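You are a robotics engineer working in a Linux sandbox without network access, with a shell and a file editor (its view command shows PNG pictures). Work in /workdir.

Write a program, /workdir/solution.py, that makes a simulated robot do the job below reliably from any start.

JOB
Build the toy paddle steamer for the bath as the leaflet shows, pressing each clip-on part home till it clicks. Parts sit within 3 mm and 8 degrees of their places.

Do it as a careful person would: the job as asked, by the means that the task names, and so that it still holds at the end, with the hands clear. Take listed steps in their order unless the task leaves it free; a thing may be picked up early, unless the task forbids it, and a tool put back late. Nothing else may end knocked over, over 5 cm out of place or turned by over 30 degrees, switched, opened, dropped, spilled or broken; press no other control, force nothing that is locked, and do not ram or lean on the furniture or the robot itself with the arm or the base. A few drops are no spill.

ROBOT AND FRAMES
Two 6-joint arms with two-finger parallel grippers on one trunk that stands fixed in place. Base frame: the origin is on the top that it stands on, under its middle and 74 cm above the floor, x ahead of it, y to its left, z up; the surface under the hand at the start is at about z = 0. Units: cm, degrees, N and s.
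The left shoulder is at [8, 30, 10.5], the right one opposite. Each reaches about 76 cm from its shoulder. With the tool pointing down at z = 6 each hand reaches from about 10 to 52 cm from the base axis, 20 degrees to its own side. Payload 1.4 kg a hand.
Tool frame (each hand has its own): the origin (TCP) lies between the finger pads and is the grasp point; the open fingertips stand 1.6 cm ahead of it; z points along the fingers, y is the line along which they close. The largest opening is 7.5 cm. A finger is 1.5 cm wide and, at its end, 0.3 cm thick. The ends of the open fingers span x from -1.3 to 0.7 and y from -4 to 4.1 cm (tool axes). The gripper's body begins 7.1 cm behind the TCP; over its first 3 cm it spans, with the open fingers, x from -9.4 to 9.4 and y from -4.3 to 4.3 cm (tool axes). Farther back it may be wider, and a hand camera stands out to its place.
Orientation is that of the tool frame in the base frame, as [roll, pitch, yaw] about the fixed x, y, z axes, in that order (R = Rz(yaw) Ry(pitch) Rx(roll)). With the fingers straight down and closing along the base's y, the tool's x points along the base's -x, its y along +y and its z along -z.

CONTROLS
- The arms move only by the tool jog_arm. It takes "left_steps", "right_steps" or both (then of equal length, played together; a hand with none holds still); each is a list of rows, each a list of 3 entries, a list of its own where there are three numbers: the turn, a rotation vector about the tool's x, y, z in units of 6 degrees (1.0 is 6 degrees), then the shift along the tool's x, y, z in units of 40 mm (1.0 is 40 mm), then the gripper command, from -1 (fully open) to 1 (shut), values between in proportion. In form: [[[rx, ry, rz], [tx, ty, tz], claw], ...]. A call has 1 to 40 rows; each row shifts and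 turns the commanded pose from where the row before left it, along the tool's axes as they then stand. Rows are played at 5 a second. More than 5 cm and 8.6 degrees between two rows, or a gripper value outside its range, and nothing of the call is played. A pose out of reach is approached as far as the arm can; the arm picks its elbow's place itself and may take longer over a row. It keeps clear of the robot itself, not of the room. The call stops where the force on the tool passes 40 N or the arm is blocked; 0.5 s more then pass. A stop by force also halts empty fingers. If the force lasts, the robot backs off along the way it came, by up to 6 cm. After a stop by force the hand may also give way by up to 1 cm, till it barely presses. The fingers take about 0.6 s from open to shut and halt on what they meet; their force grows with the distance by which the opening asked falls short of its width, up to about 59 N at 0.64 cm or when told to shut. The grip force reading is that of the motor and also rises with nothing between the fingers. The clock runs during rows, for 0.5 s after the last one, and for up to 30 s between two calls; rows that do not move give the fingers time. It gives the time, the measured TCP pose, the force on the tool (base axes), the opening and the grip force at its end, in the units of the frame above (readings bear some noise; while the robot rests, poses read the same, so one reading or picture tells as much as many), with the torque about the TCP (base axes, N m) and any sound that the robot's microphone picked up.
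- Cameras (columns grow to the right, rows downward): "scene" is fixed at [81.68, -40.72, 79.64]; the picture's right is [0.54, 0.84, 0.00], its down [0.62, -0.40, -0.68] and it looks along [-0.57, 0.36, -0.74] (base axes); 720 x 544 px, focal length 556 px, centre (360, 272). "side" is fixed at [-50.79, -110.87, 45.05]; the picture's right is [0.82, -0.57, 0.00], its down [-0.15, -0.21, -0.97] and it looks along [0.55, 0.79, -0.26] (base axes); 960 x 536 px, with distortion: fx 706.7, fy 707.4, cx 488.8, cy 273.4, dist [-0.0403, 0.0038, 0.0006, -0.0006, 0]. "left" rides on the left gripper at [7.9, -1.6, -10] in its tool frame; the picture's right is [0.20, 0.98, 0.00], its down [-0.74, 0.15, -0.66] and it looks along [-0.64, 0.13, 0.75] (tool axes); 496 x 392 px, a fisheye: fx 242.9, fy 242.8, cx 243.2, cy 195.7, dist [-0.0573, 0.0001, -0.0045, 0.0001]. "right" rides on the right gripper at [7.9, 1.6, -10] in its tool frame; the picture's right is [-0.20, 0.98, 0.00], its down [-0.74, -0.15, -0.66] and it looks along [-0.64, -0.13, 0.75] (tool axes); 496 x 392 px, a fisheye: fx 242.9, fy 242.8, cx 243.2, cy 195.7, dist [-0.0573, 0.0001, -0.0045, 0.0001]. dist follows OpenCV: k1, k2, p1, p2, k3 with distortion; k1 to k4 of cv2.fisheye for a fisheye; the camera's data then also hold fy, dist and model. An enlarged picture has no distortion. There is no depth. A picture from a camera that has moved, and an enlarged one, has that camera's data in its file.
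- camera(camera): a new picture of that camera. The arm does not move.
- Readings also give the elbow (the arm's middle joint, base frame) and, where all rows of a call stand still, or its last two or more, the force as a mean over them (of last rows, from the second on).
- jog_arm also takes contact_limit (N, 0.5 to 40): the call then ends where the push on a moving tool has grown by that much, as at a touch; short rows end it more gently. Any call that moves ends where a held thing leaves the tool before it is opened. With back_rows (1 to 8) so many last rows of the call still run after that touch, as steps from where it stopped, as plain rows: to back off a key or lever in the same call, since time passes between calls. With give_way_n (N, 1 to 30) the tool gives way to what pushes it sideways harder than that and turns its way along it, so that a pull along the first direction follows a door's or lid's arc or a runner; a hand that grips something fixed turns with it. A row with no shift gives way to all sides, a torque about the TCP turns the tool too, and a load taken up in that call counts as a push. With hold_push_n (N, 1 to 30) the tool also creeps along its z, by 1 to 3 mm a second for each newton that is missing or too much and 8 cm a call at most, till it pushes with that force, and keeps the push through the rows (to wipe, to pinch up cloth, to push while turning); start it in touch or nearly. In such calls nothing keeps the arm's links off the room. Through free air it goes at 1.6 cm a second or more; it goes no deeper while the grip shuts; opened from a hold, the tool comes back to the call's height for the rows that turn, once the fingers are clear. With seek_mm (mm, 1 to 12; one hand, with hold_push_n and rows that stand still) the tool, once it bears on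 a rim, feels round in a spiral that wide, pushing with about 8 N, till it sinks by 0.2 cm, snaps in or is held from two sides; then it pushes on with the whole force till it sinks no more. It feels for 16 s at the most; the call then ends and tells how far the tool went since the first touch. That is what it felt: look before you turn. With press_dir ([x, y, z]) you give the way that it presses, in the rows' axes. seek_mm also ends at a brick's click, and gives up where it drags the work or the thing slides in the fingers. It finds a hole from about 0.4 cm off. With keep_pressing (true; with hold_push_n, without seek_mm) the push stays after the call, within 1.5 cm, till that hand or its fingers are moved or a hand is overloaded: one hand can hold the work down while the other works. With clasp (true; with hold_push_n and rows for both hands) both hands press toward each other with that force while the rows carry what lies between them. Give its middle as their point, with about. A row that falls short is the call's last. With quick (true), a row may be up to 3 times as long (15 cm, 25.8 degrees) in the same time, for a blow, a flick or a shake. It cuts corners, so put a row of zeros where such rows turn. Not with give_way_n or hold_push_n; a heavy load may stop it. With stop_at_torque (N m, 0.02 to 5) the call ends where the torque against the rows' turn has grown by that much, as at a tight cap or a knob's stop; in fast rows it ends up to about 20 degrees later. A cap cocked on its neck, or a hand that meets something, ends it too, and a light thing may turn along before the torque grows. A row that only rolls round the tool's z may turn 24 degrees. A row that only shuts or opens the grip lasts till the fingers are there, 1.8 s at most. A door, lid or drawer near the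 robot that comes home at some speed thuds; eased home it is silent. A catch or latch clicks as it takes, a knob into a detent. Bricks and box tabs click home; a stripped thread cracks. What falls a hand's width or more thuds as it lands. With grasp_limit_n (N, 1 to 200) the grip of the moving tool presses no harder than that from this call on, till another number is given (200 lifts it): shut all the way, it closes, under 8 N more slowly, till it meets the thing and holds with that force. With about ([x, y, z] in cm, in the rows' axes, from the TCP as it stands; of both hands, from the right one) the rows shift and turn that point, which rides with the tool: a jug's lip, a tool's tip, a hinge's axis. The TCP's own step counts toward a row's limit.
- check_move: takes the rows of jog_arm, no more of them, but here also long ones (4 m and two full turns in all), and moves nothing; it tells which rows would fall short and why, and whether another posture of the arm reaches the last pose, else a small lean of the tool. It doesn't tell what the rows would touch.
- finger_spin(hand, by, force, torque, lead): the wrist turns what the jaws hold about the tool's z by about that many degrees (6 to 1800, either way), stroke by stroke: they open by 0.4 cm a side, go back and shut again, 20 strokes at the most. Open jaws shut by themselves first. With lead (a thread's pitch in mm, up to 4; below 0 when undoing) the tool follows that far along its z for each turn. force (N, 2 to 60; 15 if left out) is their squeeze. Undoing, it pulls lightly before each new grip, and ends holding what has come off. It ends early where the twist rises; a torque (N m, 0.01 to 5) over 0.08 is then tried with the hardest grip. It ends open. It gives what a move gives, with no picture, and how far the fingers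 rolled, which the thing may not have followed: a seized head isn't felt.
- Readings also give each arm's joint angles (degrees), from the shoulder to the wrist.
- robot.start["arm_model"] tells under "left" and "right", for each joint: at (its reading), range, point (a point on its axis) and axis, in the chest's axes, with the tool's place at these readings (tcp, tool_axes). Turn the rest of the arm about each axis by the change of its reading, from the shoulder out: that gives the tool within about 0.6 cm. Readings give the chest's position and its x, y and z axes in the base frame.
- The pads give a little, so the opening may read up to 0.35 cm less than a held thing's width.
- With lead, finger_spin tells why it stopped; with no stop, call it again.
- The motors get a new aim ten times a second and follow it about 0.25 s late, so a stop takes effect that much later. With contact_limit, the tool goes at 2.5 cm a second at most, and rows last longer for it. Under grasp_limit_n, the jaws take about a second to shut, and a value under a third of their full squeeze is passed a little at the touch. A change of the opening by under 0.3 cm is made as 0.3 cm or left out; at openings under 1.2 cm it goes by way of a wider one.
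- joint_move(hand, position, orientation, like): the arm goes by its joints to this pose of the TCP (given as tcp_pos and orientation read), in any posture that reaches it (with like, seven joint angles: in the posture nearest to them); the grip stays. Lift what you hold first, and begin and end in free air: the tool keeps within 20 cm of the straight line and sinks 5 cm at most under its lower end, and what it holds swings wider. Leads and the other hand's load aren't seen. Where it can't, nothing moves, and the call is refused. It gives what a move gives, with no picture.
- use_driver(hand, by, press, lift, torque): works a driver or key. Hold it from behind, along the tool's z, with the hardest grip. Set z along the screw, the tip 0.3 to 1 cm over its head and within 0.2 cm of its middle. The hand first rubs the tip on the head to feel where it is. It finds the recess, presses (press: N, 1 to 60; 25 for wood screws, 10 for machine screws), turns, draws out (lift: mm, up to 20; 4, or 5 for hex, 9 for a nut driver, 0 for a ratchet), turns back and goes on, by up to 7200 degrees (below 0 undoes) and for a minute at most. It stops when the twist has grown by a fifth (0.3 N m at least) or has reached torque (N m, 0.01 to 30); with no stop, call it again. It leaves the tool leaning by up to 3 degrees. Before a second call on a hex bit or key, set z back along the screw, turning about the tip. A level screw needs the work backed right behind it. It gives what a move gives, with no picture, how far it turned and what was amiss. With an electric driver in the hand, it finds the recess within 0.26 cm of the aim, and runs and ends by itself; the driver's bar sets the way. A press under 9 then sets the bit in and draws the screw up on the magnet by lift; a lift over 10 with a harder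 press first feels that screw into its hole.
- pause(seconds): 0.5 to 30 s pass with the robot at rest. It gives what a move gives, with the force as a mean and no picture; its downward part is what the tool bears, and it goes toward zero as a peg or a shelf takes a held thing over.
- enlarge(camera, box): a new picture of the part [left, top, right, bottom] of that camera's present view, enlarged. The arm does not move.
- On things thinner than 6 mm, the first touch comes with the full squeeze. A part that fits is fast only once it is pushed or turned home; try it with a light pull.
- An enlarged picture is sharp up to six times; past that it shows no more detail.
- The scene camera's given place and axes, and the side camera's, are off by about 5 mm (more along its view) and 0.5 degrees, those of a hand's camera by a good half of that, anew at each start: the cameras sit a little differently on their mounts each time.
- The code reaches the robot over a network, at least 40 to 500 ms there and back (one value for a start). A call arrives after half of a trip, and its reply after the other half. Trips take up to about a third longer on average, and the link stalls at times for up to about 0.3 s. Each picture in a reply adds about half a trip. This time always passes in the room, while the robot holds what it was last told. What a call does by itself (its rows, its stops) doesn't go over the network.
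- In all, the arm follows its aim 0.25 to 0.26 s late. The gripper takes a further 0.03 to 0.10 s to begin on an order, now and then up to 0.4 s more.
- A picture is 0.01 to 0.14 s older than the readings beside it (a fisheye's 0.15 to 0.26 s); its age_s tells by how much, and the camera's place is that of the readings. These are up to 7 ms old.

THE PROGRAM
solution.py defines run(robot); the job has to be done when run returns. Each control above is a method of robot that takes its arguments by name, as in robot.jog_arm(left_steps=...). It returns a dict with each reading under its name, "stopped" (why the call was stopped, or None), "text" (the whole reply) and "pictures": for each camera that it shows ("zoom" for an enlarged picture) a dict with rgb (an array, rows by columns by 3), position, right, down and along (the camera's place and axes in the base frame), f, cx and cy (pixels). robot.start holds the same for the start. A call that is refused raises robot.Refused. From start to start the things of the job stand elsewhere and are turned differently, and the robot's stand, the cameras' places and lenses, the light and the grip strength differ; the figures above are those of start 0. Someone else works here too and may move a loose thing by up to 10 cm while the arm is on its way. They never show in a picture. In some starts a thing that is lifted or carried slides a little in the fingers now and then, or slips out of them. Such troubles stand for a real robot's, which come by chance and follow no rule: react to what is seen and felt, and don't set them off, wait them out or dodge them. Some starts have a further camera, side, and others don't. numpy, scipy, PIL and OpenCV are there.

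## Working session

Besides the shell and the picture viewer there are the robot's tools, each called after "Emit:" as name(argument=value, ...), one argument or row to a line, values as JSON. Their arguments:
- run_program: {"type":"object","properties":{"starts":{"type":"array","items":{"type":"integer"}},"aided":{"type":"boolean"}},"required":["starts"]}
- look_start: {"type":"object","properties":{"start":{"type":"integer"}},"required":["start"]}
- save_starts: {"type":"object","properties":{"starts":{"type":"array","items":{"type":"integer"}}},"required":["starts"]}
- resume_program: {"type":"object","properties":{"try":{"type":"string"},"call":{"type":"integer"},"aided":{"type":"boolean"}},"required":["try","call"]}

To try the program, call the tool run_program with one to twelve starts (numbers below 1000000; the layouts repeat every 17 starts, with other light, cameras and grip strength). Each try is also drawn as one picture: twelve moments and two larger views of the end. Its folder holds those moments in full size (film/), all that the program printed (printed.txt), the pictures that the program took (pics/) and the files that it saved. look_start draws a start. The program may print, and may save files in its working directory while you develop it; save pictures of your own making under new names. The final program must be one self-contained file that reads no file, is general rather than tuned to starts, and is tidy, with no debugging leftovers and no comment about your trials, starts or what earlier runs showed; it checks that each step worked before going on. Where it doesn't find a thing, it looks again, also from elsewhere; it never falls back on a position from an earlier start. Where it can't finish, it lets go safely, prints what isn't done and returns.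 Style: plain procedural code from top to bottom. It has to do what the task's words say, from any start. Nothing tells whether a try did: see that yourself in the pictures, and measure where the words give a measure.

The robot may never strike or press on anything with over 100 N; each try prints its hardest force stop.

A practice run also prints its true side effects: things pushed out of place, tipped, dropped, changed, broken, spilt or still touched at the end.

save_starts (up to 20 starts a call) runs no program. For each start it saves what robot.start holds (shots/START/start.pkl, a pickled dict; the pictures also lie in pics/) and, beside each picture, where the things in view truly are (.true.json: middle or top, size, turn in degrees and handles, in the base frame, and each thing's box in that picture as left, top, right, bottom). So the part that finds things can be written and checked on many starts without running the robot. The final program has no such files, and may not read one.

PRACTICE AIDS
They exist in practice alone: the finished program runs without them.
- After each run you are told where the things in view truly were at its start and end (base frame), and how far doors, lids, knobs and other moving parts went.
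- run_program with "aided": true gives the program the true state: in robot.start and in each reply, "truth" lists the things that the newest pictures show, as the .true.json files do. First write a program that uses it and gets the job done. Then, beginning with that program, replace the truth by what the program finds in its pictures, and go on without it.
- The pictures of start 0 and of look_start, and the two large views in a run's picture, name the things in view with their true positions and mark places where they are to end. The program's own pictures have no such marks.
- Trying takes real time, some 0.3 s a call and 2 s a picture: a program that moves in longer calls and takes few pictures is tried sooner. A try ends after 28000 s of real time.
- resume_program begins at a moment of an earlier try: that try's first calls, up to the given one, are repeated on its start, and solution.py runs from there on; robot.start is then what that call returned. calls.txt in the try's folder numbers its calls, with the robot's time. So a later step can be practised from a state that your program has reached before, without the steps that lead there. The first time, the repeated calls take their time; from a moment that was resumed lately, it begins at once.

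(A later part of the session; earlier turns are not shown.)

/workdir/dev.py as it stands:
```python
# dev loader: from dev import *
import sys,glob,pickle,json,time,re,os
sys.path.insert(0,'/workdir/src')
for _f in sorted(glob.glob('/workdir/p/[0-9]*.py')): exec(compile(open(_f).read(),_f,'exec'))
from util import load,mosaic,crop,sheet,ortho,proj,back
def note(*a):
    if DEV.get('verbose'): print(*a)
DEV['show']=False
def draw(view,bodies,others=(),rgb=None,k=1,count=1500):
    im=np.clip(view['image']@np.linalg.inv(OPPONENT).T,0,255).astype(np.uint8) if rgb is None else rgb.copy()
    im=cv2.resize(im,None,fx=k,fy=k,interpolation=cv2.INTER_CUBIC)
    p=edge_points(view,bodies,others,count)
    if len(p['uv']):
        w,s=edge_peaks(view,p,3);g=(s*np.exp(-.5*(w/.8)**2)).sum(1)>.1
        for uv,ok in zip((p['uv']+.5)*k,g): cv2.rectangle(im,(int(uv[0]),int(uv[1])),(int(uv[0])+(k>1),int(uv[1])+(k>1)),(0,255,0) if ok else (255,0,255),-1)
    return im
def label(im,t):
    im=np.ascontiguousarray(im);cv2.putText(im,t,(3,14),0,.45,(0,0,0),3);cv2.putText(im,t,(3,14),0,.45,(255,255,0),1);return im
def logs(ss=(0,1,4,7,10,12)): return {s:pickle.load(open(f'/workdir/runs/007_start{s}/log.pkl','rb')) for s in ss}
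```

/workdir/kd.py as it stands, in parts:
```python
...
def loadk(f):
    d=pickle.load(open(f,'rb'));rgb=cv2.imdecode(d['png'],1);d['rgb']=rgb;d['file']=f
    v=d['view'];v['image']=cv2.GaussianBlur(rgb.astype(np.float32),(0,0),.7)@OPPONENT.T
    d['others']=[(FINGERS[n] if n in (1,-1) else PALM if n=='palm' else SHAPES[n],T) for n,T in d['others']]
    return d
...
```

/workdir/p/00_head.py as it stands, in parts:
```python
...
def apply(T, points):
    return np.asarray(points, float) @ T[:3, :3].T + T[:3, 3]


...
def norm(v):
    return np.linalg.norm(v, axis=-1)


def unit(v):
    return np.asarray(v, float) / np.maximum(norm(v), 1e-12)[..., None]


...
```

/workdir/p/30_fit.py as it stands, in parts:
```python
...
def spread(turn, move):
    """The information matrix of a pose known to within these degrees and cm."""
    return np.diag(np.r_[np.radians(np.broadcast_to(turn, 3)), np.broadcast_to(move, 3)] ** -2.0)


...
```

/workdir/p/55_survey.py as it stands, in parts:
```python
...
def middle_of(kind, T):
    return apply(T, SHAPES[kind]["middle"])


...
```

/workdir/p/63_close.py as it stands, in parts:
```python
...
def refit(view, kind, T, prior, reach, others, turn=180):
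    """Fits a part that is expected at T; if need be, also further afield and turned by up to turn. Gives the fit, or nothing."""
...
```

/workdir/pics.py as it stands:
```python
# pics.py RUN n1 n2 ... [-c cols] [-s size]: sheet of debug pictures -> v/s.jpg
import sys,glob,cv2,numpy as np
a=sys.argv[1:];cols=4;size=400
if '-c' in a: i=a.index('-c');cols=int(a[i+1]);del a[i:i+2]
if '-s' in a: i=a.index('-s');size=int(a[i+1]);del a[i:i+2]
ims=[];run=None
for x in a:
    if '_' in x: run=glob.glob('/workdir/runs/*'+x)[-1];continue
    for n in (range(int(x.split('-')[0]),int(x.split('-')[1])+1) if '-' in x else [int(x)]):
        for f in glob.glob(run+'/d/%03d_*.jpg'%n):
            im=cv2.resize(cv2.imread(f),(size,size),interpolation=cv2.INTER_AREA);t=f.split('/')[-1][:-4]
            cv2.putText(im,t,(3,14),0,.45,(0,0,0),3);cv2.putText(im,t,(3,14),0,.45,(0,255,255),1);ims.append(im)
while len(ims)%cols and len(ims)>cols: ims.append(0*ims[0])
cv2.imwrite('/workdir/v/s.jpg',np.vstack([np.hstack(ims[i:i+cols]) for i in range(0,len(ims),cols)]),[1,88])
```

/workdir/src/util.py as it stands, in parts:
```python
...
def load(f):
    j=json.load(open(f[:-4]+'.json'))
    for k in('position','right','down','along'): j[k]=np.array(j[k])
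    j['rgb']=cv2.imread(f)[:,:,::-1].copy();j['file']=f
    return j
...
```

View /workdir/v/s.jpg

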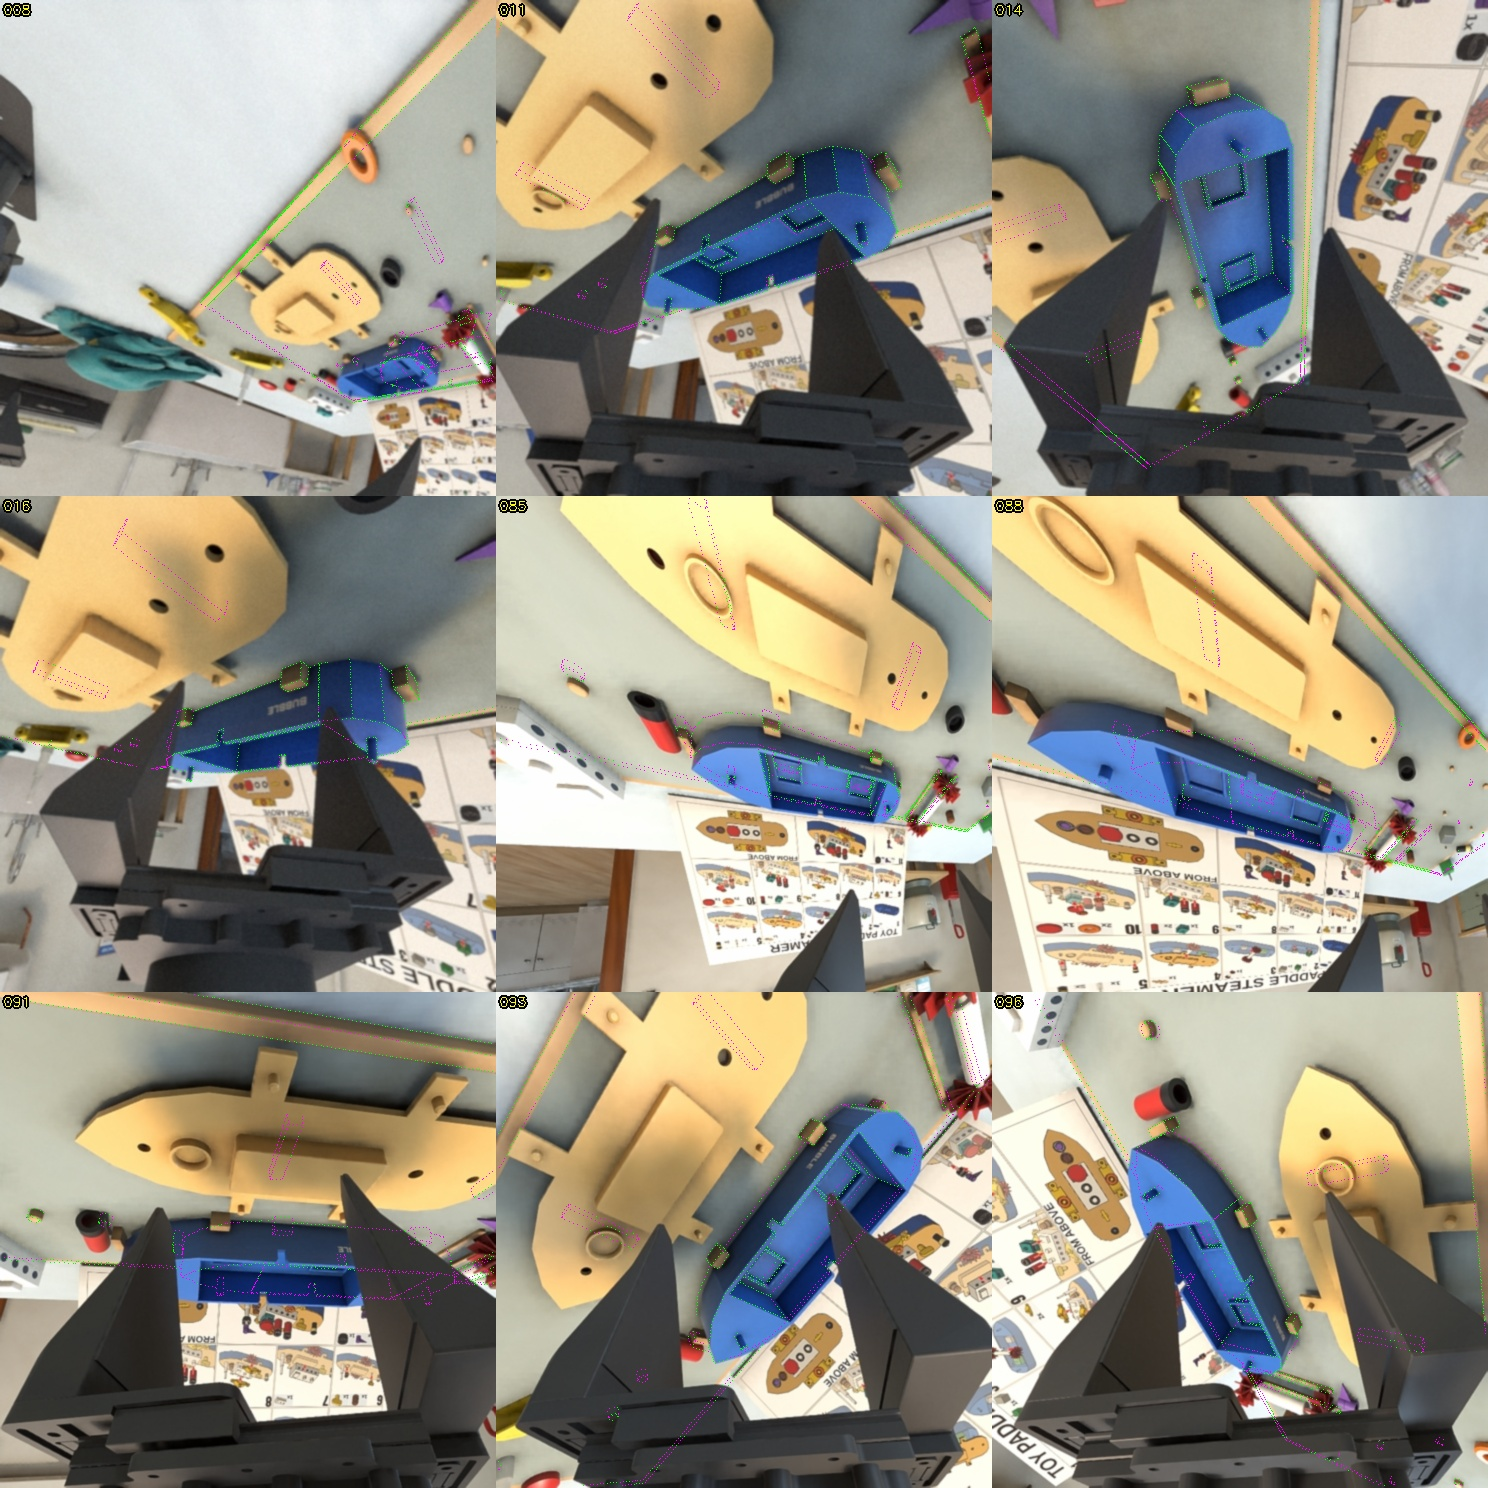

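```bash
cd /workdir && cat lg.sh; grep -n "STEP\|RESULT" runs/030_start5/log.txt | head; W=190 ./lg.sh 030_start5 300 700 'pic\|rested\|travel\|   down\|allowed' | head -150
```

```text
#!/bin/bash
# lg.sh RUN from to [extra -v pattern]
f=$(ls -d runs/*$1 | tail -1)/log.txt
awk -v a=${2:-0} -v b=${3:-99999} '$1+0>=a && $1+0<=b' $f | grep -v "z of: .[-0-9., ]*.\".$\|ODD jog_arm [0-9]* ..stops so far[^,]*, the hardest at [0-9]* N.. ..stops so far.. None\|  pic \|rested\|candidate\|travel.*short 0\|travel.*short [1-9]${4:+\|$4}" | sed -E 's/ c[0-9]+ / /; s/\[ +/[/g; s/  +/ /g' | cut -c1-${W:-170}
397: 165.6 #146 c28 STEP 0 motor rss ['200884', '155752']
466: 214.3 #186 c30 RESULT motor True fast False 0 0
468: 214.3 #186 c30 STEP 1 ballast rss ['200884', '184216']
 314.6 #238 locate left reach 0.43 support 0.69 n 583 [0.5 -0.18 -0.25] [0.15 0.07 0.15] chi 9.6
 314.6 #239 identify [53.86 49.72 1.53] [('ballast', '0.22')]
 320.0 #241 locate left reach 0.44 support 0.82 n 1022 [0.16 0.24 -0.17] [0.04 -0.05 -0.04] chi 3.2
 320.0 #243 identify [59.48 44.67 1. ] []
 320.0 #244 identify [52.74 53.52 1. ] [('ballast', '0.46')]
 320.0 #245 identify [51.48 52.31 1. ] [('ballast', '0.35')]
 320.0 #246 identify [51.62 51.58 1. ] [('ballast', '0.41')]
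 320.0 #247 identify [43.9 66.19 1. ] []
 320.0 #248 identify [92.77 62.36 1. ] [('ballast', '0.36')]
 320.0 #248 lead ballast 0.46 [53.39 52.53 2.11]
 334.2 #250 locate left reach 0.42 support 0.85 n 398 [0.42 0. -0.05] [-0.04 -0.08 0.04] chi 5.3
 334.2 #251 identify [53.39 52.53 2.11] []
 334.2 #251 lead ballast 0.41 [52.76 48.69 3.3 ]
 337.9 #253 locate left reach 0.43 support 0.83 n 655 [-0.03 -0.04 -0.14] [-0.22 -0.08 -0.1 ] chi 5.0
 337.9 #254 identify [52.76 48.69 3.3 ] []
 337.9 #254 lead ballast 0.36 [94.74 64.93 -1.11]
 343.2 #256 locate left reach 0.87 support 0.87 n 194 [-0.07 0.12 -0.06] [-0.07 -0.13 -0.24] chi 1.2
 343.2 #257 identify [94.74 64.93 -1.11] []
 343.2 #257 lead ballast 0.35 [53.44 46.64 4.53]
 348.4 #259 locate left reach 0.42 support 0.85 n 803 [0.07 -0.14 -0.03] [-0.19 0.1 -0.16] chi 6.7
 348.4 #260 identify [53.44 46.64 4.53] []
 354.8 #262 locate left reach 0.44 support 0.74 n 534 [-0.27 -0.08 -0.14] [0.01 -0.07 0.01] chi 2.1
 354.8 #264 identify [59.48 44.67 1. ] []
 354.8 #265 identify [81.08 34.3 1. ] [('ballast', '0.28')]
 354.8 #266 identify [80.93 33.9 1. ] [('ballast', '0.31')]
 354.8 #267 identify [84.7 31.91 1. ] [('ballast', '0.41')]
 354.8 #268 identify [68.56 19.69 11.5 ] [('ballast', '0.42')]
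 354.8 #269 identify [93.52 20.99 12.25] [('ballast', '0.25')]
 354.8 #269 lead ballast 0.42 [72.92 17.56 9.22]
 371.0 #271 locate left reach 0.46 support 0.77 n 637 [0.09 -0.79 -0.49] [0.43 -0.06 0.49] chi 34.1
 371.0 #272 identify [72.92 17.56 9.22] [('ballast', '0.37')]
 374.3 #274 locate left reach 0.46 support 0.79 n 661 [-0.15 -0.17 -0.22] [-0.14 -0.2 -0.05] chi 6.3
 374.3 #275 identify [72.92 17.56 9.22] []
 374.3 #275 lead ballast 0.41 [82.08 32.48 3.85]
 379.7 #277 locate left reach 0.43 support 0.87 n 261 [-0.17 0.29 -0.01] [0.1 -0.18 0.15] chi 8.4
 379.7 #278 identify [82.08 32.48 3.85] []
 387.9 #280 locate left reach 0.44 support 0.76 n 546 [-0.28 0.15 -0.15] [-0.08 0.12 0.03] chi 5.5
 387.9 #281 identify [19.46 -10.9 1.5 ] [('ballast', '0.36')]
 387.9 #282 identify [52.86 -11.59 1.5 ] [('ballast', '0.45')]
 387.9 #283 identify [7.32 -20.93 1.5 ] [('ballast', '0.32')]
 393.0 #285 locate left reach 0.43 support 0.74 n 704 [0.13 0.25 -0.09] [-0.11 0.04 -0.05] chi 2.5
 393.0 #286 identify [57.99 25.14 1.5 ] []
 393.0 #287 identify [52.85 1.41 1.5 ] [('ballast', '0.45')]
 393.0 #288 identify [44.62 26.73 1.5 ] [('ballast', '0.39')]
 397.8 #290 locate left reach 0.44 support 0.78 n 654 [0.29 0.48 -0.04] [-0.26 -0.07 0.17] chi 11.4
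 397.8 #291 identify [43.1 46.16 1.5 ] [('ballast', '0.39')]
 397.8 #292 identify [37.65 43.24 1.5 ] [('ballast', '0.48')]
 397.8 #293 identify [53.02 -0.19 1.5 ] [('ballast', '0.49')]
 402.7 #295 locate left reach 0.43 support 0.75 n 501 [0.15 0.13 -0.09] [-0.2 0.13 0.06] chi 4.0
 402.7 #296 identify [27.18 24.39 1.5 ] [('ballast', '0.45')]
 402.7 #297 identify [6.04 14.7 1.5 ] [('ballast', '0.32')]
 402.7 #298 identify [19.07 -10.5 1.5 ] [('ballast', '0.49')]
 408.7 #300 locate left reach 0.44 support 0.76 n 379 [-0.07 -0.09 0.18] [0.15 0.03 0.06] chi 3.4
 408.7 #301 identify [13.13 7.59 1.5 ] [('ballast', '0.33')]
 408.7 #302 identify [2.12 20.55 1.5 ] [('ballast', '0.24')]
 408.7 #303 identify [5.64 14.7 1.5 ] [('ballast', '0.31')]
 408.7 #303 lead ballast 0.49 [52.44 1.81 1.76]
 415.0 #305 locate left reach 0.42 support 0.27 n 641 [-0.42 0.12 0.35] [0.07 0.29 -0.01] chi 17.4
 415.0 #306 identify [52.44 1.81 1.76] [('ballast', '0.29')]
 415.0 #306 lead ballast 0.49 [19.81 -11.66 1.78]
 419.7 #308 locate left reach 0.42 support 0.37 n 476 [0.54 0.2 -0.32] [-0.46 0.07 -0.28] chi 25.5
 419.7 #309 identify [19.81 -11.66 1.78] [('ballast', '0.26')]
 419.7 #309 lead ballast 0.48 [36.41 41.62 5.46]
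 427.0 #311 locate left reach 0.42 support 0.81 n 869 [0.05 -0.02 -0.24] [-0.16 -0.03 -0.01] chi 3.2
 427.0 #312 identify [36.41 41.62 5.46] [('ballast', '0.26')]
 427.0 #312 lead ballast 0.45 [25.67 23.44 2.56]
 433.6 #314 locate left reach 0.41 support 0.79 n 464 [0.56 0.02 -0.06] [-0.22 0.08 0.19] chi 12.6
 433.6 #315 identify [25.67 23.44 2.56] [('ballast', '0.32')]
 443.4 #318 locate right reach 0.45 support 0.79 n 467 [-0.45 0.09 -0.46] [-0.06 0.01 0.1 ] chi 9.7
 443.4 #319 identify [29.35 -18.65 1.5 ] [('ballast', '0.43')]
 443.4 #320 identify [5.83 14.3 1.5 ] [('ballast', '0.34')]
 443.4 #321 identify [14.53 -20.23 1.5 ] []
 448.2 #323 locate right reach 0.46 support 0.78 n 693 [-0.18 0.25 -0.4 ] [-0.32 -0.03 0.01] chi 9.8
 448.2 #324 identify [29.95 -18.66 1.5 ] [('ballast', '0.38')]
 448.2 #325 identify [41.74 -33.43 1.5 ] [('ballast', '0.27')]
 448.2 #326 identify [37.58 -30.57 1.5 ] [('ballast', '0.41')]
 452.9 #328 locate right reach 0.49 support 0.83 n 730 [-0.17 0.22 -0.4 ] [-0.25 0.11 0.26] chi 12.4
 452.9 #329 identify [29.55 -18.65 1.5 ] [('ballast', '0.40')]
 452.9 #330 identify [37.04 -12.96 1.5 ] [('ballast', '0.47')]
 452.9 #331 identify [38.19 -43.38 1.5 ] []
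 457.8 #333 locate right reach 0.46 support 0.80 n 553 [-0.19 0.24 -0.39] [-0.09 -0.07 -0.01] chi 5.9
 457.8 #334 identify [19.03 -12.9 1.5 ] [('ballast', '0.36')]
 457.8 #335 identify [29.75 -18.65 1.5 ] [('ballast', '0.31')]
 457.8 #336 identify [14.12 -20.63 1.5 ] [('ballast', '0.30')]
 463.9 #338 locate right reach 0.47 support 0.82 n 219 [-0.11 -0.56 -0.12] [0.13 -0.07 0.17] chi 9.4
 463.9 #339 identify [35.07 -10.73 1.5 ] [('ballast', '0.38')]
 463.9 #340 identify [29.15 -18.84 1.5 ] [('ballast', '0.35')]
 463.9 #341 identify [4.83 14.51 1.5 ] [('ballast', '0.44')]
 463.9 #341 lead ballast 0.47 [38.05 -15.03 2.96]
 480.0 #344 locate left reach 0.44 support 0.74 n 540 [-0.17 0.18 0.42] [0.08 0.07 0.1 ] chi 6.9
 480.0 #345 identify [38.05 -15.03 2.96] [('ballast', '0.34')]
 495.8 #348 locate right reach 0.47 support 0.80 n 408 [-0.82 0.54 -0.21] [-0.13 -0.14 0.09] chi 15.1
 495.8 #349 identify [38.05 -15.03 2.96] [('ballast', '0.30')]
 495.8 #349 lead ballast 0.44 [6.03 11.89 1.82]
 510.6 #352 locate left reach 0.42 support 0.49 n 468 [-0.12 -0.5 -0.25] [-0.02 -0.09 0.16] chi 8.5
 510.6 #353 identify [6.03 11.89 1.82] []
 510.6 #353 lead ballast 0.43 [28.6 -17.52 2.68]
 518.7 #355 locate left reach 0.42 support 0.76 n 562 [-0.97 -0.16 -0.08] [-0.12 -0.34 0.23] chi 27.2
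 518.7 #356 identify [28.6 -17.52 2.68] [('ballast', '0.27')]
 518.7 #356 lead ballast 0.41 [36.72 -29.24 2.91]
 533.9 #359 locate right reach 0.45 support 0.60 n 355 [-0.06 -0.15 -0.31] [-0.26 -0.06 0.4 ] chi 16.7
 533.9 #360 identify [36.72 -29.24 2.91] [('ballast', '0.30')]
 547.2 #363 locate left reach 0.43 support 0.73 n 418 [-0.23 0.05 0.27] [-0.08 0.17 -0.02] chi 6.4
 547.2 #364 identify [1.94 8.15 1.5 ] []
 547.2 #365 identify [21.77 23.87 1.5 ] [('ballast', '0.23')]
 547.2 #366 identify [8.41 13.26 1.5 ] [('ballast', '0.22')]
 552.1 #368 locate left reach 0.43 support 0.78 n 457 [-0.15 -0.04 -0.12] [0.05 0.07 0.01] chi 1.8
 552.1 #369 identify [53.14 21.81 1.5 ] [('ballast', '0.46')]
 552.1 #370 identify [21.17 9.87 1.5 ] [('ballast', '0.41')]
 552.1 #371 identify [30.61 40.54 1.5 ] [('ballast', '0.17')]
 559.9 #373 locate left reach 0.43 support 0.81 n 876 [0.07 -0.11 0.05] [-0.18 0.2 -0.22] chi 9.9
 559.9 #374 identify [48.22 40.88 1.5 ] [('ballast', '0.37')]
 559.9 #375 identify [47.94 35.49 1.5 ] [('ballast', '0.33')]
 559.9 #376 identify [40.21 40. 1.5 ] [('ballast', '0.35')]
 564.9 #378 locate left reach 0.43 support 0.77 n 682 [-0.05 -0.2 0.12] [-0.07 -0.04 -0.14] chi 4.1
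 564.9 #379 identify [57.18 24.15 1.5 ] [('ballast', '0.31')]
 564.9 #380 identify [61.28 -23.91 1.5 ] [('ballast', '0.30')]
 564.9 #381 identify [49.06 15.87 1.5 ] [('ballast', '0.45')]
 569.7 #383 locate left reach 0.43 support 0.76 n 525 [-0.03 -0.35 -0.01] [0.02 0.08 -0.15] chi 4.6
 569.7 #384 identify [5.83 14.3 1.5 ] [('ballast', '0.32')]
 569.7 #385 identify [34.92 6.67 1.5 ] [('ballast', '0.56')]
 569.7 #386 identify [19.05 -11.9 1.5 ] [('ballast', '0.35')]
 575.8 #388 locate left reach 0.43 support 0.79 n 481 [0.17 0.11 0.01] [-0.04 0.17 0.04] chi 2.2
 575.8 #389 identify [5.83 14.3 1.5 ] [('ballast', '0.36')]
 575.8 #390 identify [2.13 21.35 1.5 ] [('ballast', '0.18')]
 575.8 #391 identify [19.16 9.1 1.5 ] [('ballast', '0.28')]
 583.0 #393 locate left reach 0.43 support 0.78 n 754 [-0.08 0.41 0.1 ] [-0.26 -0.17 0.37] chi 15.9
 583.0 #394 identify [21.02 40.88 1.5 ] [('ballast', '0.41')]
 583.0 #395 identify [27.5 46.39 1.5 ] [('ballast', '0.49')]
 583.0 #396 identify [24.05 43.24 1.5 ] [('ballast', '0.49')]
 583.0 #396 lead ballast 0.56 [34.39 5.52 2.92]
 589.5 #398 locate left reach 0.41 support 0.77 n 565 [-0.32 0.29 -0.02] [-0.02 0.01 0. ] chi 4.8
 589.5 #399 identify [34.39 5.52 2.92] []
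 589.5 #399 lead ballast 0.49 [23.47 41.42 3.07]
 594.7 #401 locate left reach 0.41 support 0.81 n 916 [-0.19 -0.17 -0.04] [-0.05 0.02 -0.04] chi 2.4
 594.7 #402 identify [23.47 41.42 3.07] [('ballast', '0.31')]
 594.7 #402 lead ballast 0.49 [27.02 44.5 2.03]
 597.6 #404 locate left reach 0.39 support 0.82 n 869 [0.12 -0.23 0.03] [-0.03 -0.03 -0.06] chi 2.7
 597.6 #405 identify [27.02 44.5 2.03] []
 597.6 #405 lead ballast 0.46 [51.49 24.04 3.92]
 602.1 #407 locate left reach 0.41 support 0.79 n 633 [-0.22 0.15 -0.42] [-0.16 -0.05 -0.28] chi 12.6
 602.1 #408 identify [51.49 24.04 3.92] [('ballast', '0.43')]
 606.1 #410 locate left reach 0.41 support 0.76 n 757 [0.09 -0.25 -0.14] [0.14 -0.1 -0.06] chi 4.0
 606.1 #411 identify [51.49 24.04 3.92] [('ballast', '0.42')]
 617.8 #414 locate right reach 0.46 support 0.80 n 273 [-0.34 0.27 -0.29] [-0.17 -0.07 0.01] chi 5.3
 617.8 #415 identify [29.75 -18.85 1.5 ] [('ballast', '0.30')]
 617.8 #416 identify [15.52 -20.85 1.5 ] [('ballast', '0.46')]
 617.8 #417 identify [37.98 -30.37 1.5 ] []
 622.7 #419 locate right reach 0.46 support 0.75 n 414 [-0.17 0. -0.08] [-0.18 0.03 -0.01] chi 3.1
 622.7 #420 identify [20.22 -13.71 1.5 ] []
```

```bash
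cd /workdir && W=190 ./lg.sh 030_start5 214 315 '   down\|allowed\|ODD' | head -90;  W=190 ./lg.sh 030_start5 660 9999 '   down\|allowed\|ODD\|identify\|locate\|lead' | head -150
```

```text
 214.3 #185 locate left reach 0.40 support 0.78 n 469 [-0.23 -0.21 -0.01] [0.27 -0.09 0.01] chi 7.0
 214.3 #186 refit motor support 0.73 n 511 [0.73 0.11 0.55] [0.03 0.02 0.05]
 214.3 #186 IS ON? motor 0.73 free 0.73 colour 0.64 [0.67 0.16 0.55] [0.02 0.03 0.03] True False
 214.3 #186 RESULT motor True fast False 0 0
 214.3 #186 saved w01.pkl call 186
 214.3 #186 STEP 1 ballast rss ['200884', '184216']
 222.2 #188 locate left reach 0.48 support 0.81 n 774 [-0.37 -0.56 -0.21] [-0.02 0.05 0.19] chi 9.9
 222.2 #189 refit ballast support 0.62 n 435 [2.75 2.38 -0.89] [0.85 0.58 -0.47]
 222.2 #190 ballast sides [(0.69, -0.01), (0.66, 0.11), (0.64, -1.0)] [-0.19 0.07 0.98]
 222.2 #191 refit ballast support 0.62 n 499 [-1.01 3.27 -0.13] [0.16 0.02 -0.74]
 222.2 #191 plan ballast take 0.96 (best 0.96) put 0.67 total 7.83 (seat best 1.83) h 0 g 119 2.58 end 88 244 [36.5 33.13 2.19] 0.00
 232.5 #194 locate left reach 0.43 support 0.83 n 672 [0.02 -0.42 -0.12] [0.27 0.1 0.07] chi 7.9
 232.5 #195 refit ballast support 0.04 n 490 [-1.9 -0.97 0.42] [0.48 -0.3 -0.39]
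 232.5 #195 LOST ballast
 232.5 #195 FIND ballast [51.57 41.79 1.18]
 236.7 #197 locate left reach 0.48 support 0.80 n 692 [-0.44 0.34 -0.42] [-0.3 -0.15 -0.28] chi 15.7
 236.7 #199 identify [51.57 41.79 1. ] [('ballast', '0.24')]
 236.7 #200 identify [56.28 43.64 1. ] [('ballast', '0.75')]
 247.0 #202 locate left reach 0.44 support 0.68 n 910 [-0.52 -0.19 -0.1 ] [0.45 0.4 0.16] chi 35.4
 247.0 #203 refit ballast support 0.70 n 311 [0.99 -2.74 -0.15] [0.23 -0.15 -1. ]
 247.0 #204 ballast sides [(0.86, -0.0), (0.81, -1.0), (0.6, 0.06)] [-0.18 -0.01 0.98]
 247.0 #205 refit ballast support 0.86 n 352 [0.19 -5.43 0.09] [0.26 -0.07 -0.99]
 247.0 #205 plan ballast take 1.51 (best 1.51) put 0.66 total 8.38 (seat best 1.83) h 0 g 378 2.58 end 88 244 [36.5 33.13 2.19] 0.00
 261.5 #208 locate left reach 0.42 support 0.72 n 275 [0.12 -0.14 0.1 ] [0.1 0.01 0.16] chi 2.9
 261.5 #209 refit ballast support 0.65 n 615 [2.84 5.17 0.71] [0.08 0.03 -0.2 ]
 261.5 #209 off [-1.04 -0.47 1.79] gap 0.52 spare 2.2 True
 265.3 #211 refit ballast support 0.69 n 598 [2.6 0.65 -0.75] [0.22 -0.03 0.08]
 265.3 #211 off [0.59 0.1 0.23] gap 0.61 spare 2.2 True
 268.4 #213 refit ballast support 0.69 n 596 [2.66 0.94 0.22] [1.1 0.65 0.08]
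 276.1 #215 locate left reach 0.43 support 0.79 n 831 [-0.05 0.03 -0.12] [0.16 0.23 0.04] chi 6.8
 276.1 #216 refit ballast support 0.67 n 429 [-0.57 3.65 1.38] [0.51 -0.04 -0.29]
 276.1 #217 ballast sides [(0.73, 0.03), (0.83, -1.0), (0.59, 0.02)] [-0.19 -0.01 0.98]
 276.1 #218 refit ballast support 0.61 n 576 [3.11 3.38 0.07] [0.22 -0. -1.37]
 276.1 #218 plan ballast take 1.83 (best 1.64) put 2.35 total 4.17 (seat best 1.83) h 0 g 478 2.58 end 0 1 [42.77 -3.94 1.4 ] 1.00
 282.7 #221 locate left reach 0.42 support 0.81 n 394 [0.34 -0.18 0.1 ] [0.43 0. 0.22] chi 18.3
 282.7 #222 refit ballast support 0.61 n 462 [3.75 8.12 3.85] [0.51 0.17 -0.44]
 282.7 #222 off [-0.55 -0.41 1.63] gap 0.68 spare 2.2 True
 286.5 #224 refit ballast support 0.81 n 750 [86.29 4.11 -5.46] [1.2 0.33 0.34]
 291.2 #226 locate left reach 0.43 support 0.77 n 553 [0.12 0.08 0.12] [0.35 0.03 0.24] chi 14.5
 291.2 #227 refit ballast support 0.05 n 575 [0.73 1.08 1.87] [0.34 -0.32 0.28]
 291.2 #227 LOST ballast
 291.2 #227 NO PLAN ballast
 291.2 #227 FIND ballast [59.48 44.67 1.58]
 299.6 #229 locate left reach 0.45 support 0.85 n 814 [0.13 -0.26 -0.28] [-0.2 0.09 -0. ] chi 8.1
 299.6 #231 identify [59.48 44.67 1. ] [('ballast', '0.25')]
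 299.6 #232 identify [54.62 50.29 1. ] [('ballast', '0.47')]
 299.6 #233 identify [54.83 50.45 1. ] [('ballast', '0.47')]
 299.6 #234 identify [53.29 49.52 1. ] [('ballast', '0.47')]
 299.6 #235 identify [51.4 54.92 1. ] []
 299.6 #236 identify [61.99 60.31 1. ] [('ballast', '0.25')]
 299.6 #236 lead ballast 0.47 [53.86 49.72 1.53]
 314.6 #238 locate left reach 0.43 support 0.69 n 583 [0.5 -0.18 -0.25] [0.15 0.07 0.15] chi 9.6
 314.6 #239 identify [53.86 49.72 1.53] [('ballast', '0.22')]
 703.6 #465 NO PLAN ballast
 703.6 #465 FIND ballast None
 766.5 #502 TRAVEL CUT SHORT [-43.65 -10.14 25.65 77.54 21.45 -29.61] [-43.56 -9.86 25.88 76.66 22.26 -29.95]
 826.8 #541 travel left [-73.38 27.03 -20.86 63.66 -1.52 -2.64] 13 short -73.29
 874.0 #563 refit ballast support 0.74 n 310 [-0.54 -8.06 0.34] [0.15 -0.15 -1.01]
 874.0 #564 ballast sides [(0.87, 0.01), (0.75, 1.0), (0.53, 0.02)] [0.03 0.13 0.99]
 874.0 #565 refit ballast support 0.72 n 368 [5.12 5.28 -0.33] [-0.27 0.1 -0.5 ]
 874.0 #565 plan ballast take 1.19 (best 0.76) put 1.25 total 5.72 (seat best 1.84) h 0 g 435 2.58 end 68 82 [26.1 -10.9 0.9] 1.00
 880.8 #569 refit ballast support 0.85 n 330 [2.51 -3.44 0.19] [0.06 -0.06 -1.35]
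 880.8 #569 off [-0.46 -0.37 1.51] gap 0.60 spare 2.2 True
 884.5 #571 refit ballast support 0.86 n 437 [-3.28 -2.97 -0.18] [0.1 -0.14 -1.34]
 884.5 #571 off [-0.12 -0.01 0.24] gap 0.08 spare 2.2 True
 889.1 #574 at grasp [-0.13 0.01 -0.16] [-0.2 -0.6 1.7]
 892.0 #576 closed gap 2.54 width 2.58 50.40 [0.5 2.1 -0.8]
 893.2 #578 refit ballast support 0.80 n 389 [4.14 2.5 -0.04] [-0.06 0.11 -0.29]
 893.2 #578 grip off plan [-0.85 -4.14 -0.11] [-0.05 0.02 -0.05]
 893.2 #578 suited turn 0.07 gap 0.30 free 48.2
 900.7 #581 refit guard support 0.83 n 447 [0.14 -0.1 0.23] [0.08 0.23 -0.01]
 900.7 #582 refit ballast support 0.77 n 420 [0.35 1.93 0.47] [-0.23 0.08 0.05]
 900.7 #582 suited turn 0.04 gap 0.30 free 45.8
 913.6 #592 refit ballast support 0.70 n 539 [-0.48 0.53 0.06] [-0.18 -0.36 0.12]
 918.4 #595 refit ballast support 0.59 n 489 [-7.79 -1.18 -1.45] [-0.12 0.14 -1.53]
 918.4 #596 ballast sides [(0.81, -1.0), (0.7, -0.0), (0.65, -0.04)] [0.11 -0.02 0.99]
 918.4 #597 refit ballast support 0.85 n 385 [-2.66 -2.39 0.2 ] [-0.09 0.02 -0.89]
 918.4 #597 plan ballast take 1.02 (best 0.78) put 1.84 total 2.85 (seat best 1.84) h 1 g 492 2.58 end 0 1 [42.77 -3.94 1.4 ] 1.00
 932.4 #602 refit deck support 0.82 n 631 [0.52 0.87 -0.08] [-0.05 0.05 0.09]
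 932.4 #603 refit guard support 0.84 n 448 [0.11 0.37 -0.01] [-0.04 -0.08 0.01]
 932.4 #604 refit ballast support 0.72 n 489 [3.76 6.29 -0.25] [0.1 0.12 -0.14]
 932.4 #604 off [-1.03 -0.4 1.81] gap 0.58 spare 2.2 True
 937.2 #606 refit ballast support 0.75 n 664 [0.79 3.51 0.05] [0.02 0.01 -0.01]
 937.2 #606 off [-0.89 -0.39 -0.33] gap 0.59 spare 2.2 True
 940.5 #608 refit ballast support 0.72 n 750 [1.48 2.68 0.39] [0.07 -0.1 -0.16]
 940.5 #608 off [-0.03 -0.05 0.01] gap 0.73 spare 2.2 True
 945.0 #611 at grasp [0.02 -0.02 0.01] [-0.8 -0.4 2. ]
 948.2 #613 closed gap 2.54 width 2.58 50.10 [0.4 0.7 3.3]
 949.3 #615 refit ballast support 0.75 n 528 [-1.19 -0.64 -1.09] [0.18 -0.06 -0.17]
 949.3 #615 grip off plan [1.16 -0.82 0.95] [-0.06 -0.01 0.07]
 949.3 #615 suited turn 0.03 gap 0.23 free 23.3
 952.7 #617 settled hull 0.76 n 425 [-0.22 0.11 -0.56] [-0.02 0.11 -0. ]
 952.7 #618 refit ballast support 0.80 n 510 [0.16 -0.28 0.41] [0.09 0.01 -0.1 ]
 952.7 #618 suited turn 0.03 gap 0.23 free 22.8
 956.4 #620 settled hull 0.84 n 392 [-0.01 0.03 -0.03] [-0. 0. -0.]
 956.4 #620 align [-1.05 0.13 0.42] [-1.04 -0.47 -0.04] [1.8 1.9 0.8] [-0.64 1.79 -3. 1.49 0.52 -0.64]
 959.5 #622 settled hull 0.83 n 398 [0.01 0.01 0.01] [-0. -0. -0.]
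 959.5 #622 align [-0.97 1.48 0.01] [-0.51 -0.47 -0.35] [4.4 2.5 6. ] [-0.61 1.62 -3.29 0.85 0.42 -0.58]
 962.7 #624 settled hull 0.82 n 425 [0.01 -0.01 -0.01] [0. -0. -0.]
 962.7 #624 align [-0.42 0.03 0.02] [-0.06 -0.01 -0.29] [2.1 2.1 0.9] [-0.66 1.59 -3.58 1.07 0.6 -0.62]
 965.9 #627 refit ballast support 0.74 n 413 [0.62 -1.13 0.74] [-0.13 0.02 -0.02]
 965.9 #628 boat support 0.79 [0.11 0.07 -0.14] [-0. 0.01 -0.01]
 965.9 #628 settled hull 0.82 n 407 [0.03 0.01 0.04] [-0. -0. 0.]
 965.9 #628 touch [0.33 -1.14 0.74] [-0.18 0. 0.07] entry 0.62 aim [0. 0. 0.] [5. 3.4 4.3]
 968.4 #629 press 8.00 [-0.13 -0.01 -0.15] [-5.1 -4.1 7.5] low -0.05
 969.4 #630 press 10.00 [-0.13 -0.06 -0.21] [-4.9 -2.4 10.2] low -0.06
 970.5 #632 refit ballast support 0.76 n 446 [-0.43 -0.19 -0.29] [0.04 -0.01 -0.04]
 970.5 #633 boat support 0.79 [-0.01 0.13 -0.14] [-0.01 -0. -0.08]
 970.5 #633 settled hull 0.81 n 415 [-0.03 -0.04 0. ] [0. -0. -0.]
 970.5 #633 pressed False True
 974.4 #637 Traceback (most recent call last):
```

```bash
cd /workdir && cat pn.sh; ./pn.sh 030_start5 187 236 'refit\|ballast'; python pics.py 030_start5 $(./pn.sh 030_start5 187 236 'refit\|ballast') -c 5 -s 320; python - <<'E'
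import json,glob
for f in glob.glob('/workdir/shots/5/pics/*.true.json'):
    for t in json.load(open(f))['things']:
        if 'ballast' in t['name']: print(t)
E
```

```text
#!/bin/bash
# pn.sh RUN from to pattern: picture numbers between two call numbers
awk -v a=$2 -v b=$3 '{n=substr($2,2)+0} n>=a && n<=b && $4=="pic"' runs/$1/log.txt | grep "$4" | awk '{printf "%s ", $5}'
98 99 101 103 105 106 108 109 110 112 113 115 116 118 120 121 122 {'name': 'ballast weight', 'centre': [50.5, 44.9, 1.3], 'size': [2.6, 2.6, 2.4], 'yaw': 90.0, 'tilt': 90, 'foot_top_z': [0.0, 2.6], 'box': [245, 348, 265, 368]}
{'name': 'ballast weight', 'centre': [50.5, 44.9, 1.3], 'size': [2.6, 2.6, 2.4], 'yaw': 90.0, 'tilt': 90, 'foot_top_z': [0.0, 2.6], 'box': [224, 159, 244, 176]}
{'name': 'ballast weight', 'centre': [50.5, 44.9, 1.3], 'size': [2.6, 2.6, 2.4], 'yaw': 90.0, 'tilt': 90, 'foot_top_z': [0.0, 2.6]}
{'name': 'ballast weight', 'centre': [50.5, 44.9, 1.3], 'size': [2.6, 2.6, 2.4], 'yaw': 90.0, 'tilt': 90, 'foot_top_z': [0.0, 2.6], 'box': [335, 209, 356, 231]}
```

View /workdir/v/s.jpg

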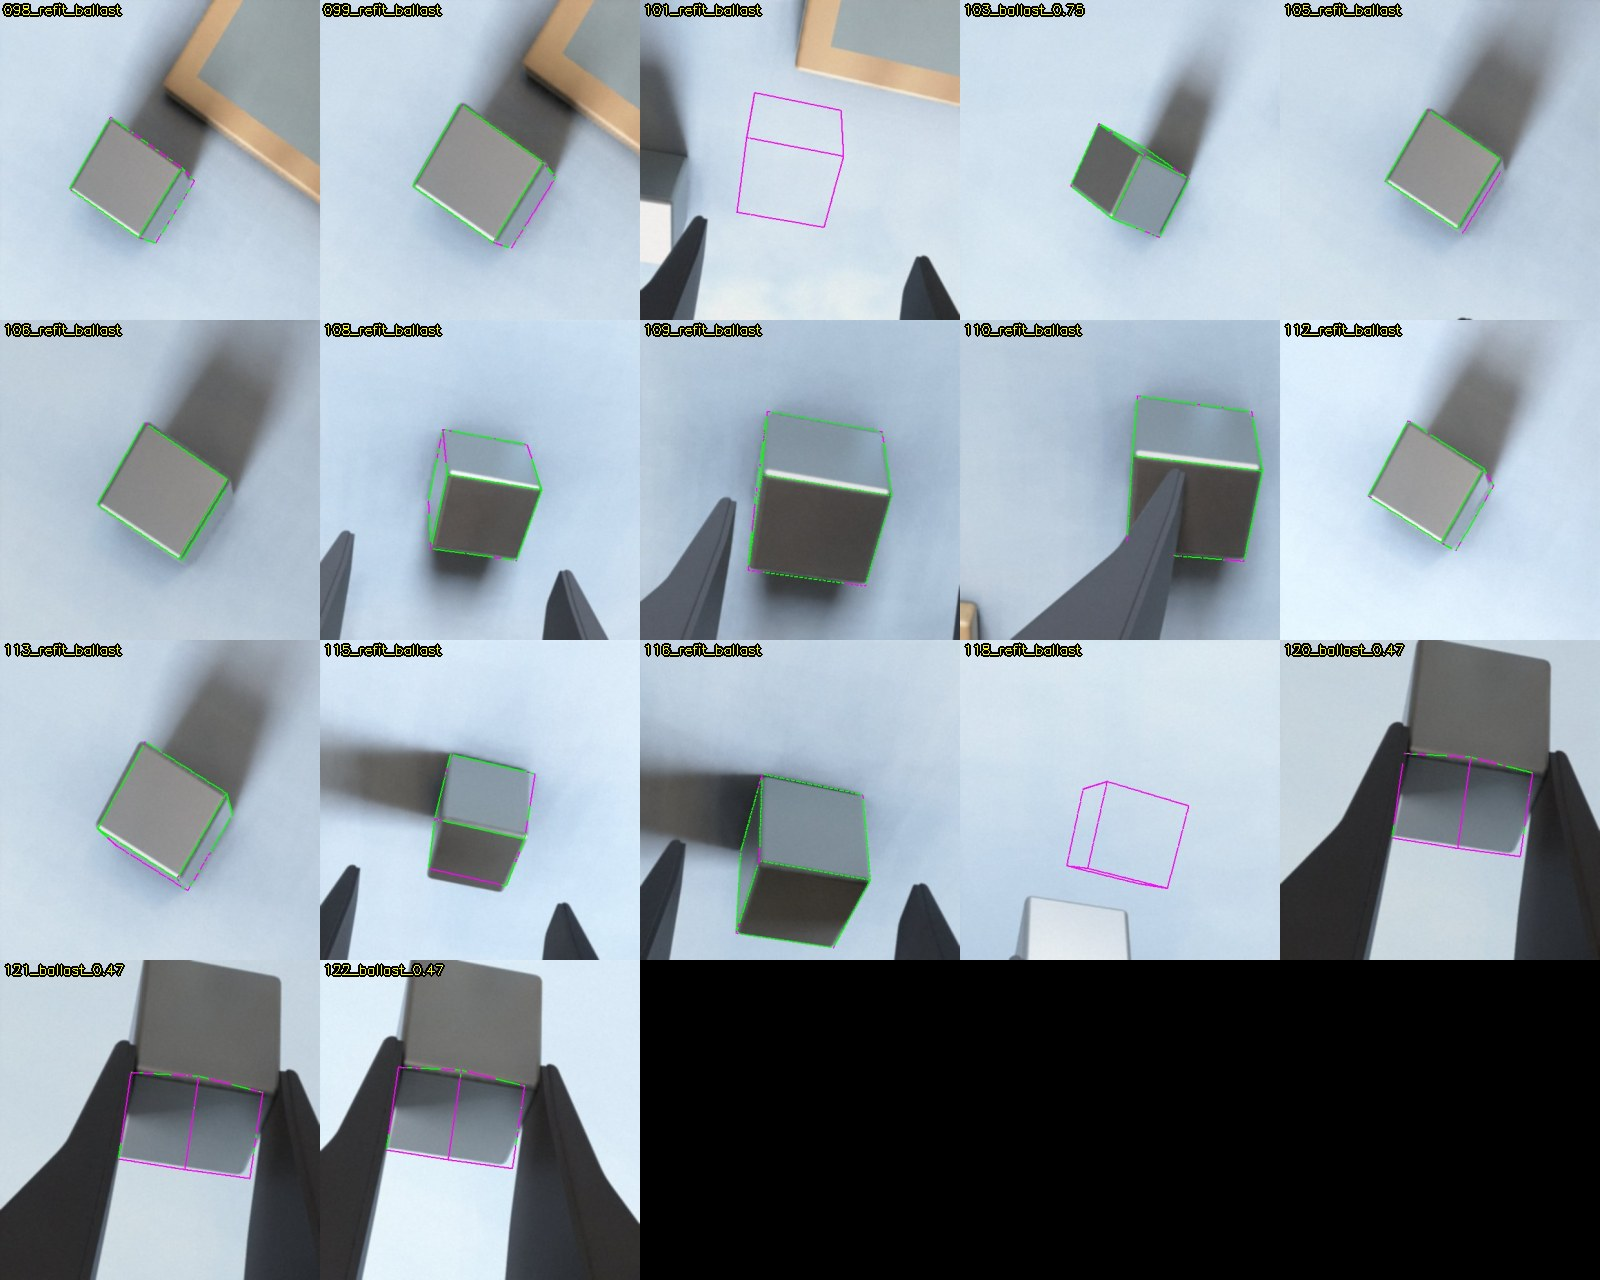

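```bash
cd /workdir && cat kd.py; cat > t43.py <<'E'
from kd import *
for f in sorted(glob.glob('runs/030_start5/k/*at_ballast.pkl'))[:14]:
    d=loadk(f); v=d['view']; T=d['tool']; E=d['expected']
    r=refit(v,'ballast',E,spread(8,2),0.5,d['others'])
    if not r: print(d['call'],'none'); continue
    m=middle_of('ballast',r['T']); s=m-v['T'][:3,3]
    tips=[apply(T,[0,sd*3,1.33]) for sd in (1,-1)]
    print(d['call'],'sup %.2f'%r['support'],'mid',m,'dist %.1f'%norm(s),'sight',unit(s),'exp',middle_of('ballast',E),'tcp',T[:3,3],'z',T[:3,2],'y',T[:3,1])
E
python t43.py
```

```text
from dev import *
def loadk(f):
    d=pickle.load(open(f,'rb'));rgb=cv2.imdecode(d['png'],1);d['rgb']=rgb;d['file']=f
    v=d['view'];v['image']=cv2.GaussianBlur(rgb.astype(np.float32),(0,0),.7)@OPPONENT.T
    d['others']=[(FINGERS[n] if n in (1,-1) else PALM if n=='palm' else SHAPES[n],T) for n,T in d['others']]
    return d
def dumps(pat,run='025'): return sorted(glob.glob(f'/workdir/runs/{run}_start*/k/*_{pat}.pkl'))
def first_after_pick(f):
    n=int(os.path.basename(f)[:3]);p=glob.glob(os.path.dirname(f)+'/%03d_*'%(n-1));return bool(p) and '_at_' in p[0] and p[0].split('_')[-1]==f.split('_')[-1]
189 none
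191 sup 0.62 mid [51.72 41.78  0.43] dist 22.5 sight [ 0.19 -0.01 -0.98] exp [51.55 41.76  1.18] tcp [46.9  44.65 10.04] z [ 0.3  -0.34 -0.89] y [-0.91 -0.38 -0.16]
195 none
203 sup 0.67 mid [56.43 43.55  0.55] dist 22.9 sight [ 0.18 -0.04 -0.98] exp [56.39 43.67  1.28] tcp [52.42 46.94 10.56] z [ 0.35 -0.35 -0.87] y [-0.9  -0.39 -0.2 ]
205 sup 0.86 mid [56.7  43.49  0.18] dist 23.3 sight [ 0.19 -0.04 -0.98] exp [56.45 43.56  1.18] tcp [52.42 46.94 10.56] z [ 0.35 -0.35 -0.87] y [-0.9  -0.39 -0.2 ]
209 sup 0.65 mid [56.57 43.57  1.08] dist 16.9 sight [ 0.22 -0.43 -0.88] exp [56.49 43.54  1.29] tcp [55.49 43.18  6.03] z [ 0.08 -0.01 -1.  ] y [1.   0.04 0.08]
211 sup 0.69 mid [56.75 43.62  1.3 ] dist 15.4 sight [ 0.11 -0.5  -0.86] exp [56.53 43.65  1.22] tcp [57.34 43.74  4.55] z [ 0.05  0.01 -1.  ] y [1.   0.03 0.05]
213 sup 0.69 mid [57.85 44.29  1.38] dist 15.4 sight [ 0.07 -0.49 -0.87] exp [56.75 43.64  1.3 ] tcp [59.76 44.73  4.63] z [ 0.12  0.05 -0.99] y [0.99 0.03 0.13]
216 sup 0.64 mid [58.43 44.24  0.7 ] dist 22.6 sight [ 0.19 -0.04 -0.98] exp [57.86 44.28  1.32] tcp [53.85 47.65 10.39] z [ 0.33 -0.34 -0.88] y [-0.9  -0.4  -0.18]
218 sup 0.61 mid [58.58 44.27 -0.08] dist 23.4 sight [ 0.19 -0.04 -0.98] exp [58.36 44.27  1.29] tcp [53.85 47.65 10.39] z [ 0.33 -0.34 -0.88] y [-0.9  -0.4  -0.18]
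222 sup 0.61 mid [58.91 44.48  0.58] dist 17.1 sight [ 0.69  0.16 -0.71] exp [58.36 44.31  1.08] tcp [57.73 43.85  5.77] z [ 0.33  0.01 -0.94] y [-0.07  1.   -0.02]
224 sup 0.81 mid [59.48 44.67  1.58] dist 15.2 sight [ 0.72  0.24 -0.65] exp [58.28 44.34  1.24] tcp [58.5  44.22  4.16] z [ 0.27  0.1  -0.96] y [-0.12  0.99  0.07]
227 none
563 sup 0.83 mid [23.96 30.13  0.63] dist 23.6 sight [-0.06 -0.09 -0.99] exp [23.97 30.55  2.19] tcp [23.35 34.93 11.74] z [ 0.08 -0.41 -0.91] y [-0.98 -0.17 -0.01]
```

```bash
cd /workdir && awk '$1>247 && $1<300' runs/030_start5/log.txt | grep "ODD\|travel\|allowed" | cut -c1-420; grep -h "ODD" runs/030_start*/log.txt | sed -E 's/^ *[0-9.]+ #[0-9]+ c[0-9]+ //; s/[0-9.-]+/N/g' | cut -c1-150 | sort | uniq -c | sort -rn | head -20
```

```text
 268.4 #213 c51 travel left [ 38.85  57.2  -58.08  82.33 -30.04 -75.88] 2 short 0.40
 276.1 #219 c52    allowed? every row is in reach
 276.1 #219 c52 travel left [ 20.28  56.56 -55.87  65.42  -6.61  14.23] 1 short 0.40
 286.5 #224 c52 travel left [  2.13  50.71 -45.97  72.59  26.22  83.71] 1 short 0.33
 291.2 #227 c53 travel left [ 45.38  21.67  10.95  23.41 -44.25 -72.6 ] 1 short 0.40
 299.6 #236 c62 travel left [ 27.68  51.19 -60.51  79.68  -2.55   3.84] 1 short 0.40
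     41 ODD jog_arm N ['heard: snap']
      6 ODD jog_arm N ['the right tool went since the first touch: [N, N, N]']
      5 ODD jog_arm N ['the right tool went since the first touch: [N, N, N]', 'stopped in row N (right hand): it sank and bears again, or is held from two si
      3 ODD jog_arm N ['the left tool went since the first touch: [N, N, N]', 'stopped in row N (left hand): it sank and bears again, or is held from two side
      3 ODD jog_arm N ['stopped in row N (left hand): the held thing left the tool; the commanded pose is now the measured one']
      2 ODD jog_arm N ["right hand out of reach, approached as far as the arm can: row N (row N: the arm would meet the robot's body; short by N cm and N degr
      1 ODD joint_move N ['stopped (right hand): the force on the tool passed its limit at N N (the readings are from after the stop); the commanded pose is n
      1 ODD jog_arm N ['the right tool went since the first touch: [N, N, N]', 'heard: snap', 'stopped in row N (right hand): it sank and bears again, or is h
      1 ODD jog_arm N ['the left tool went since the first touch: [N, N, N]']
      1 ODD jog_arm N ['stopped in row N (right hand): the held thing left the tool; the commanded pose is now the measured one']
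      1 ODD jog_arm N ['stopped in row N (right hand): the force on the tool passed its limit at N N (the readings are from after the stop); the commanded pos
      1 ODD jog_arm N ['left hand out of reach, approached as far as the arm can: row N (row N: joint N at its end (N is at the shoulder); short by N cm and N
      1 ODD jog_arm N ['heard: thud']
```

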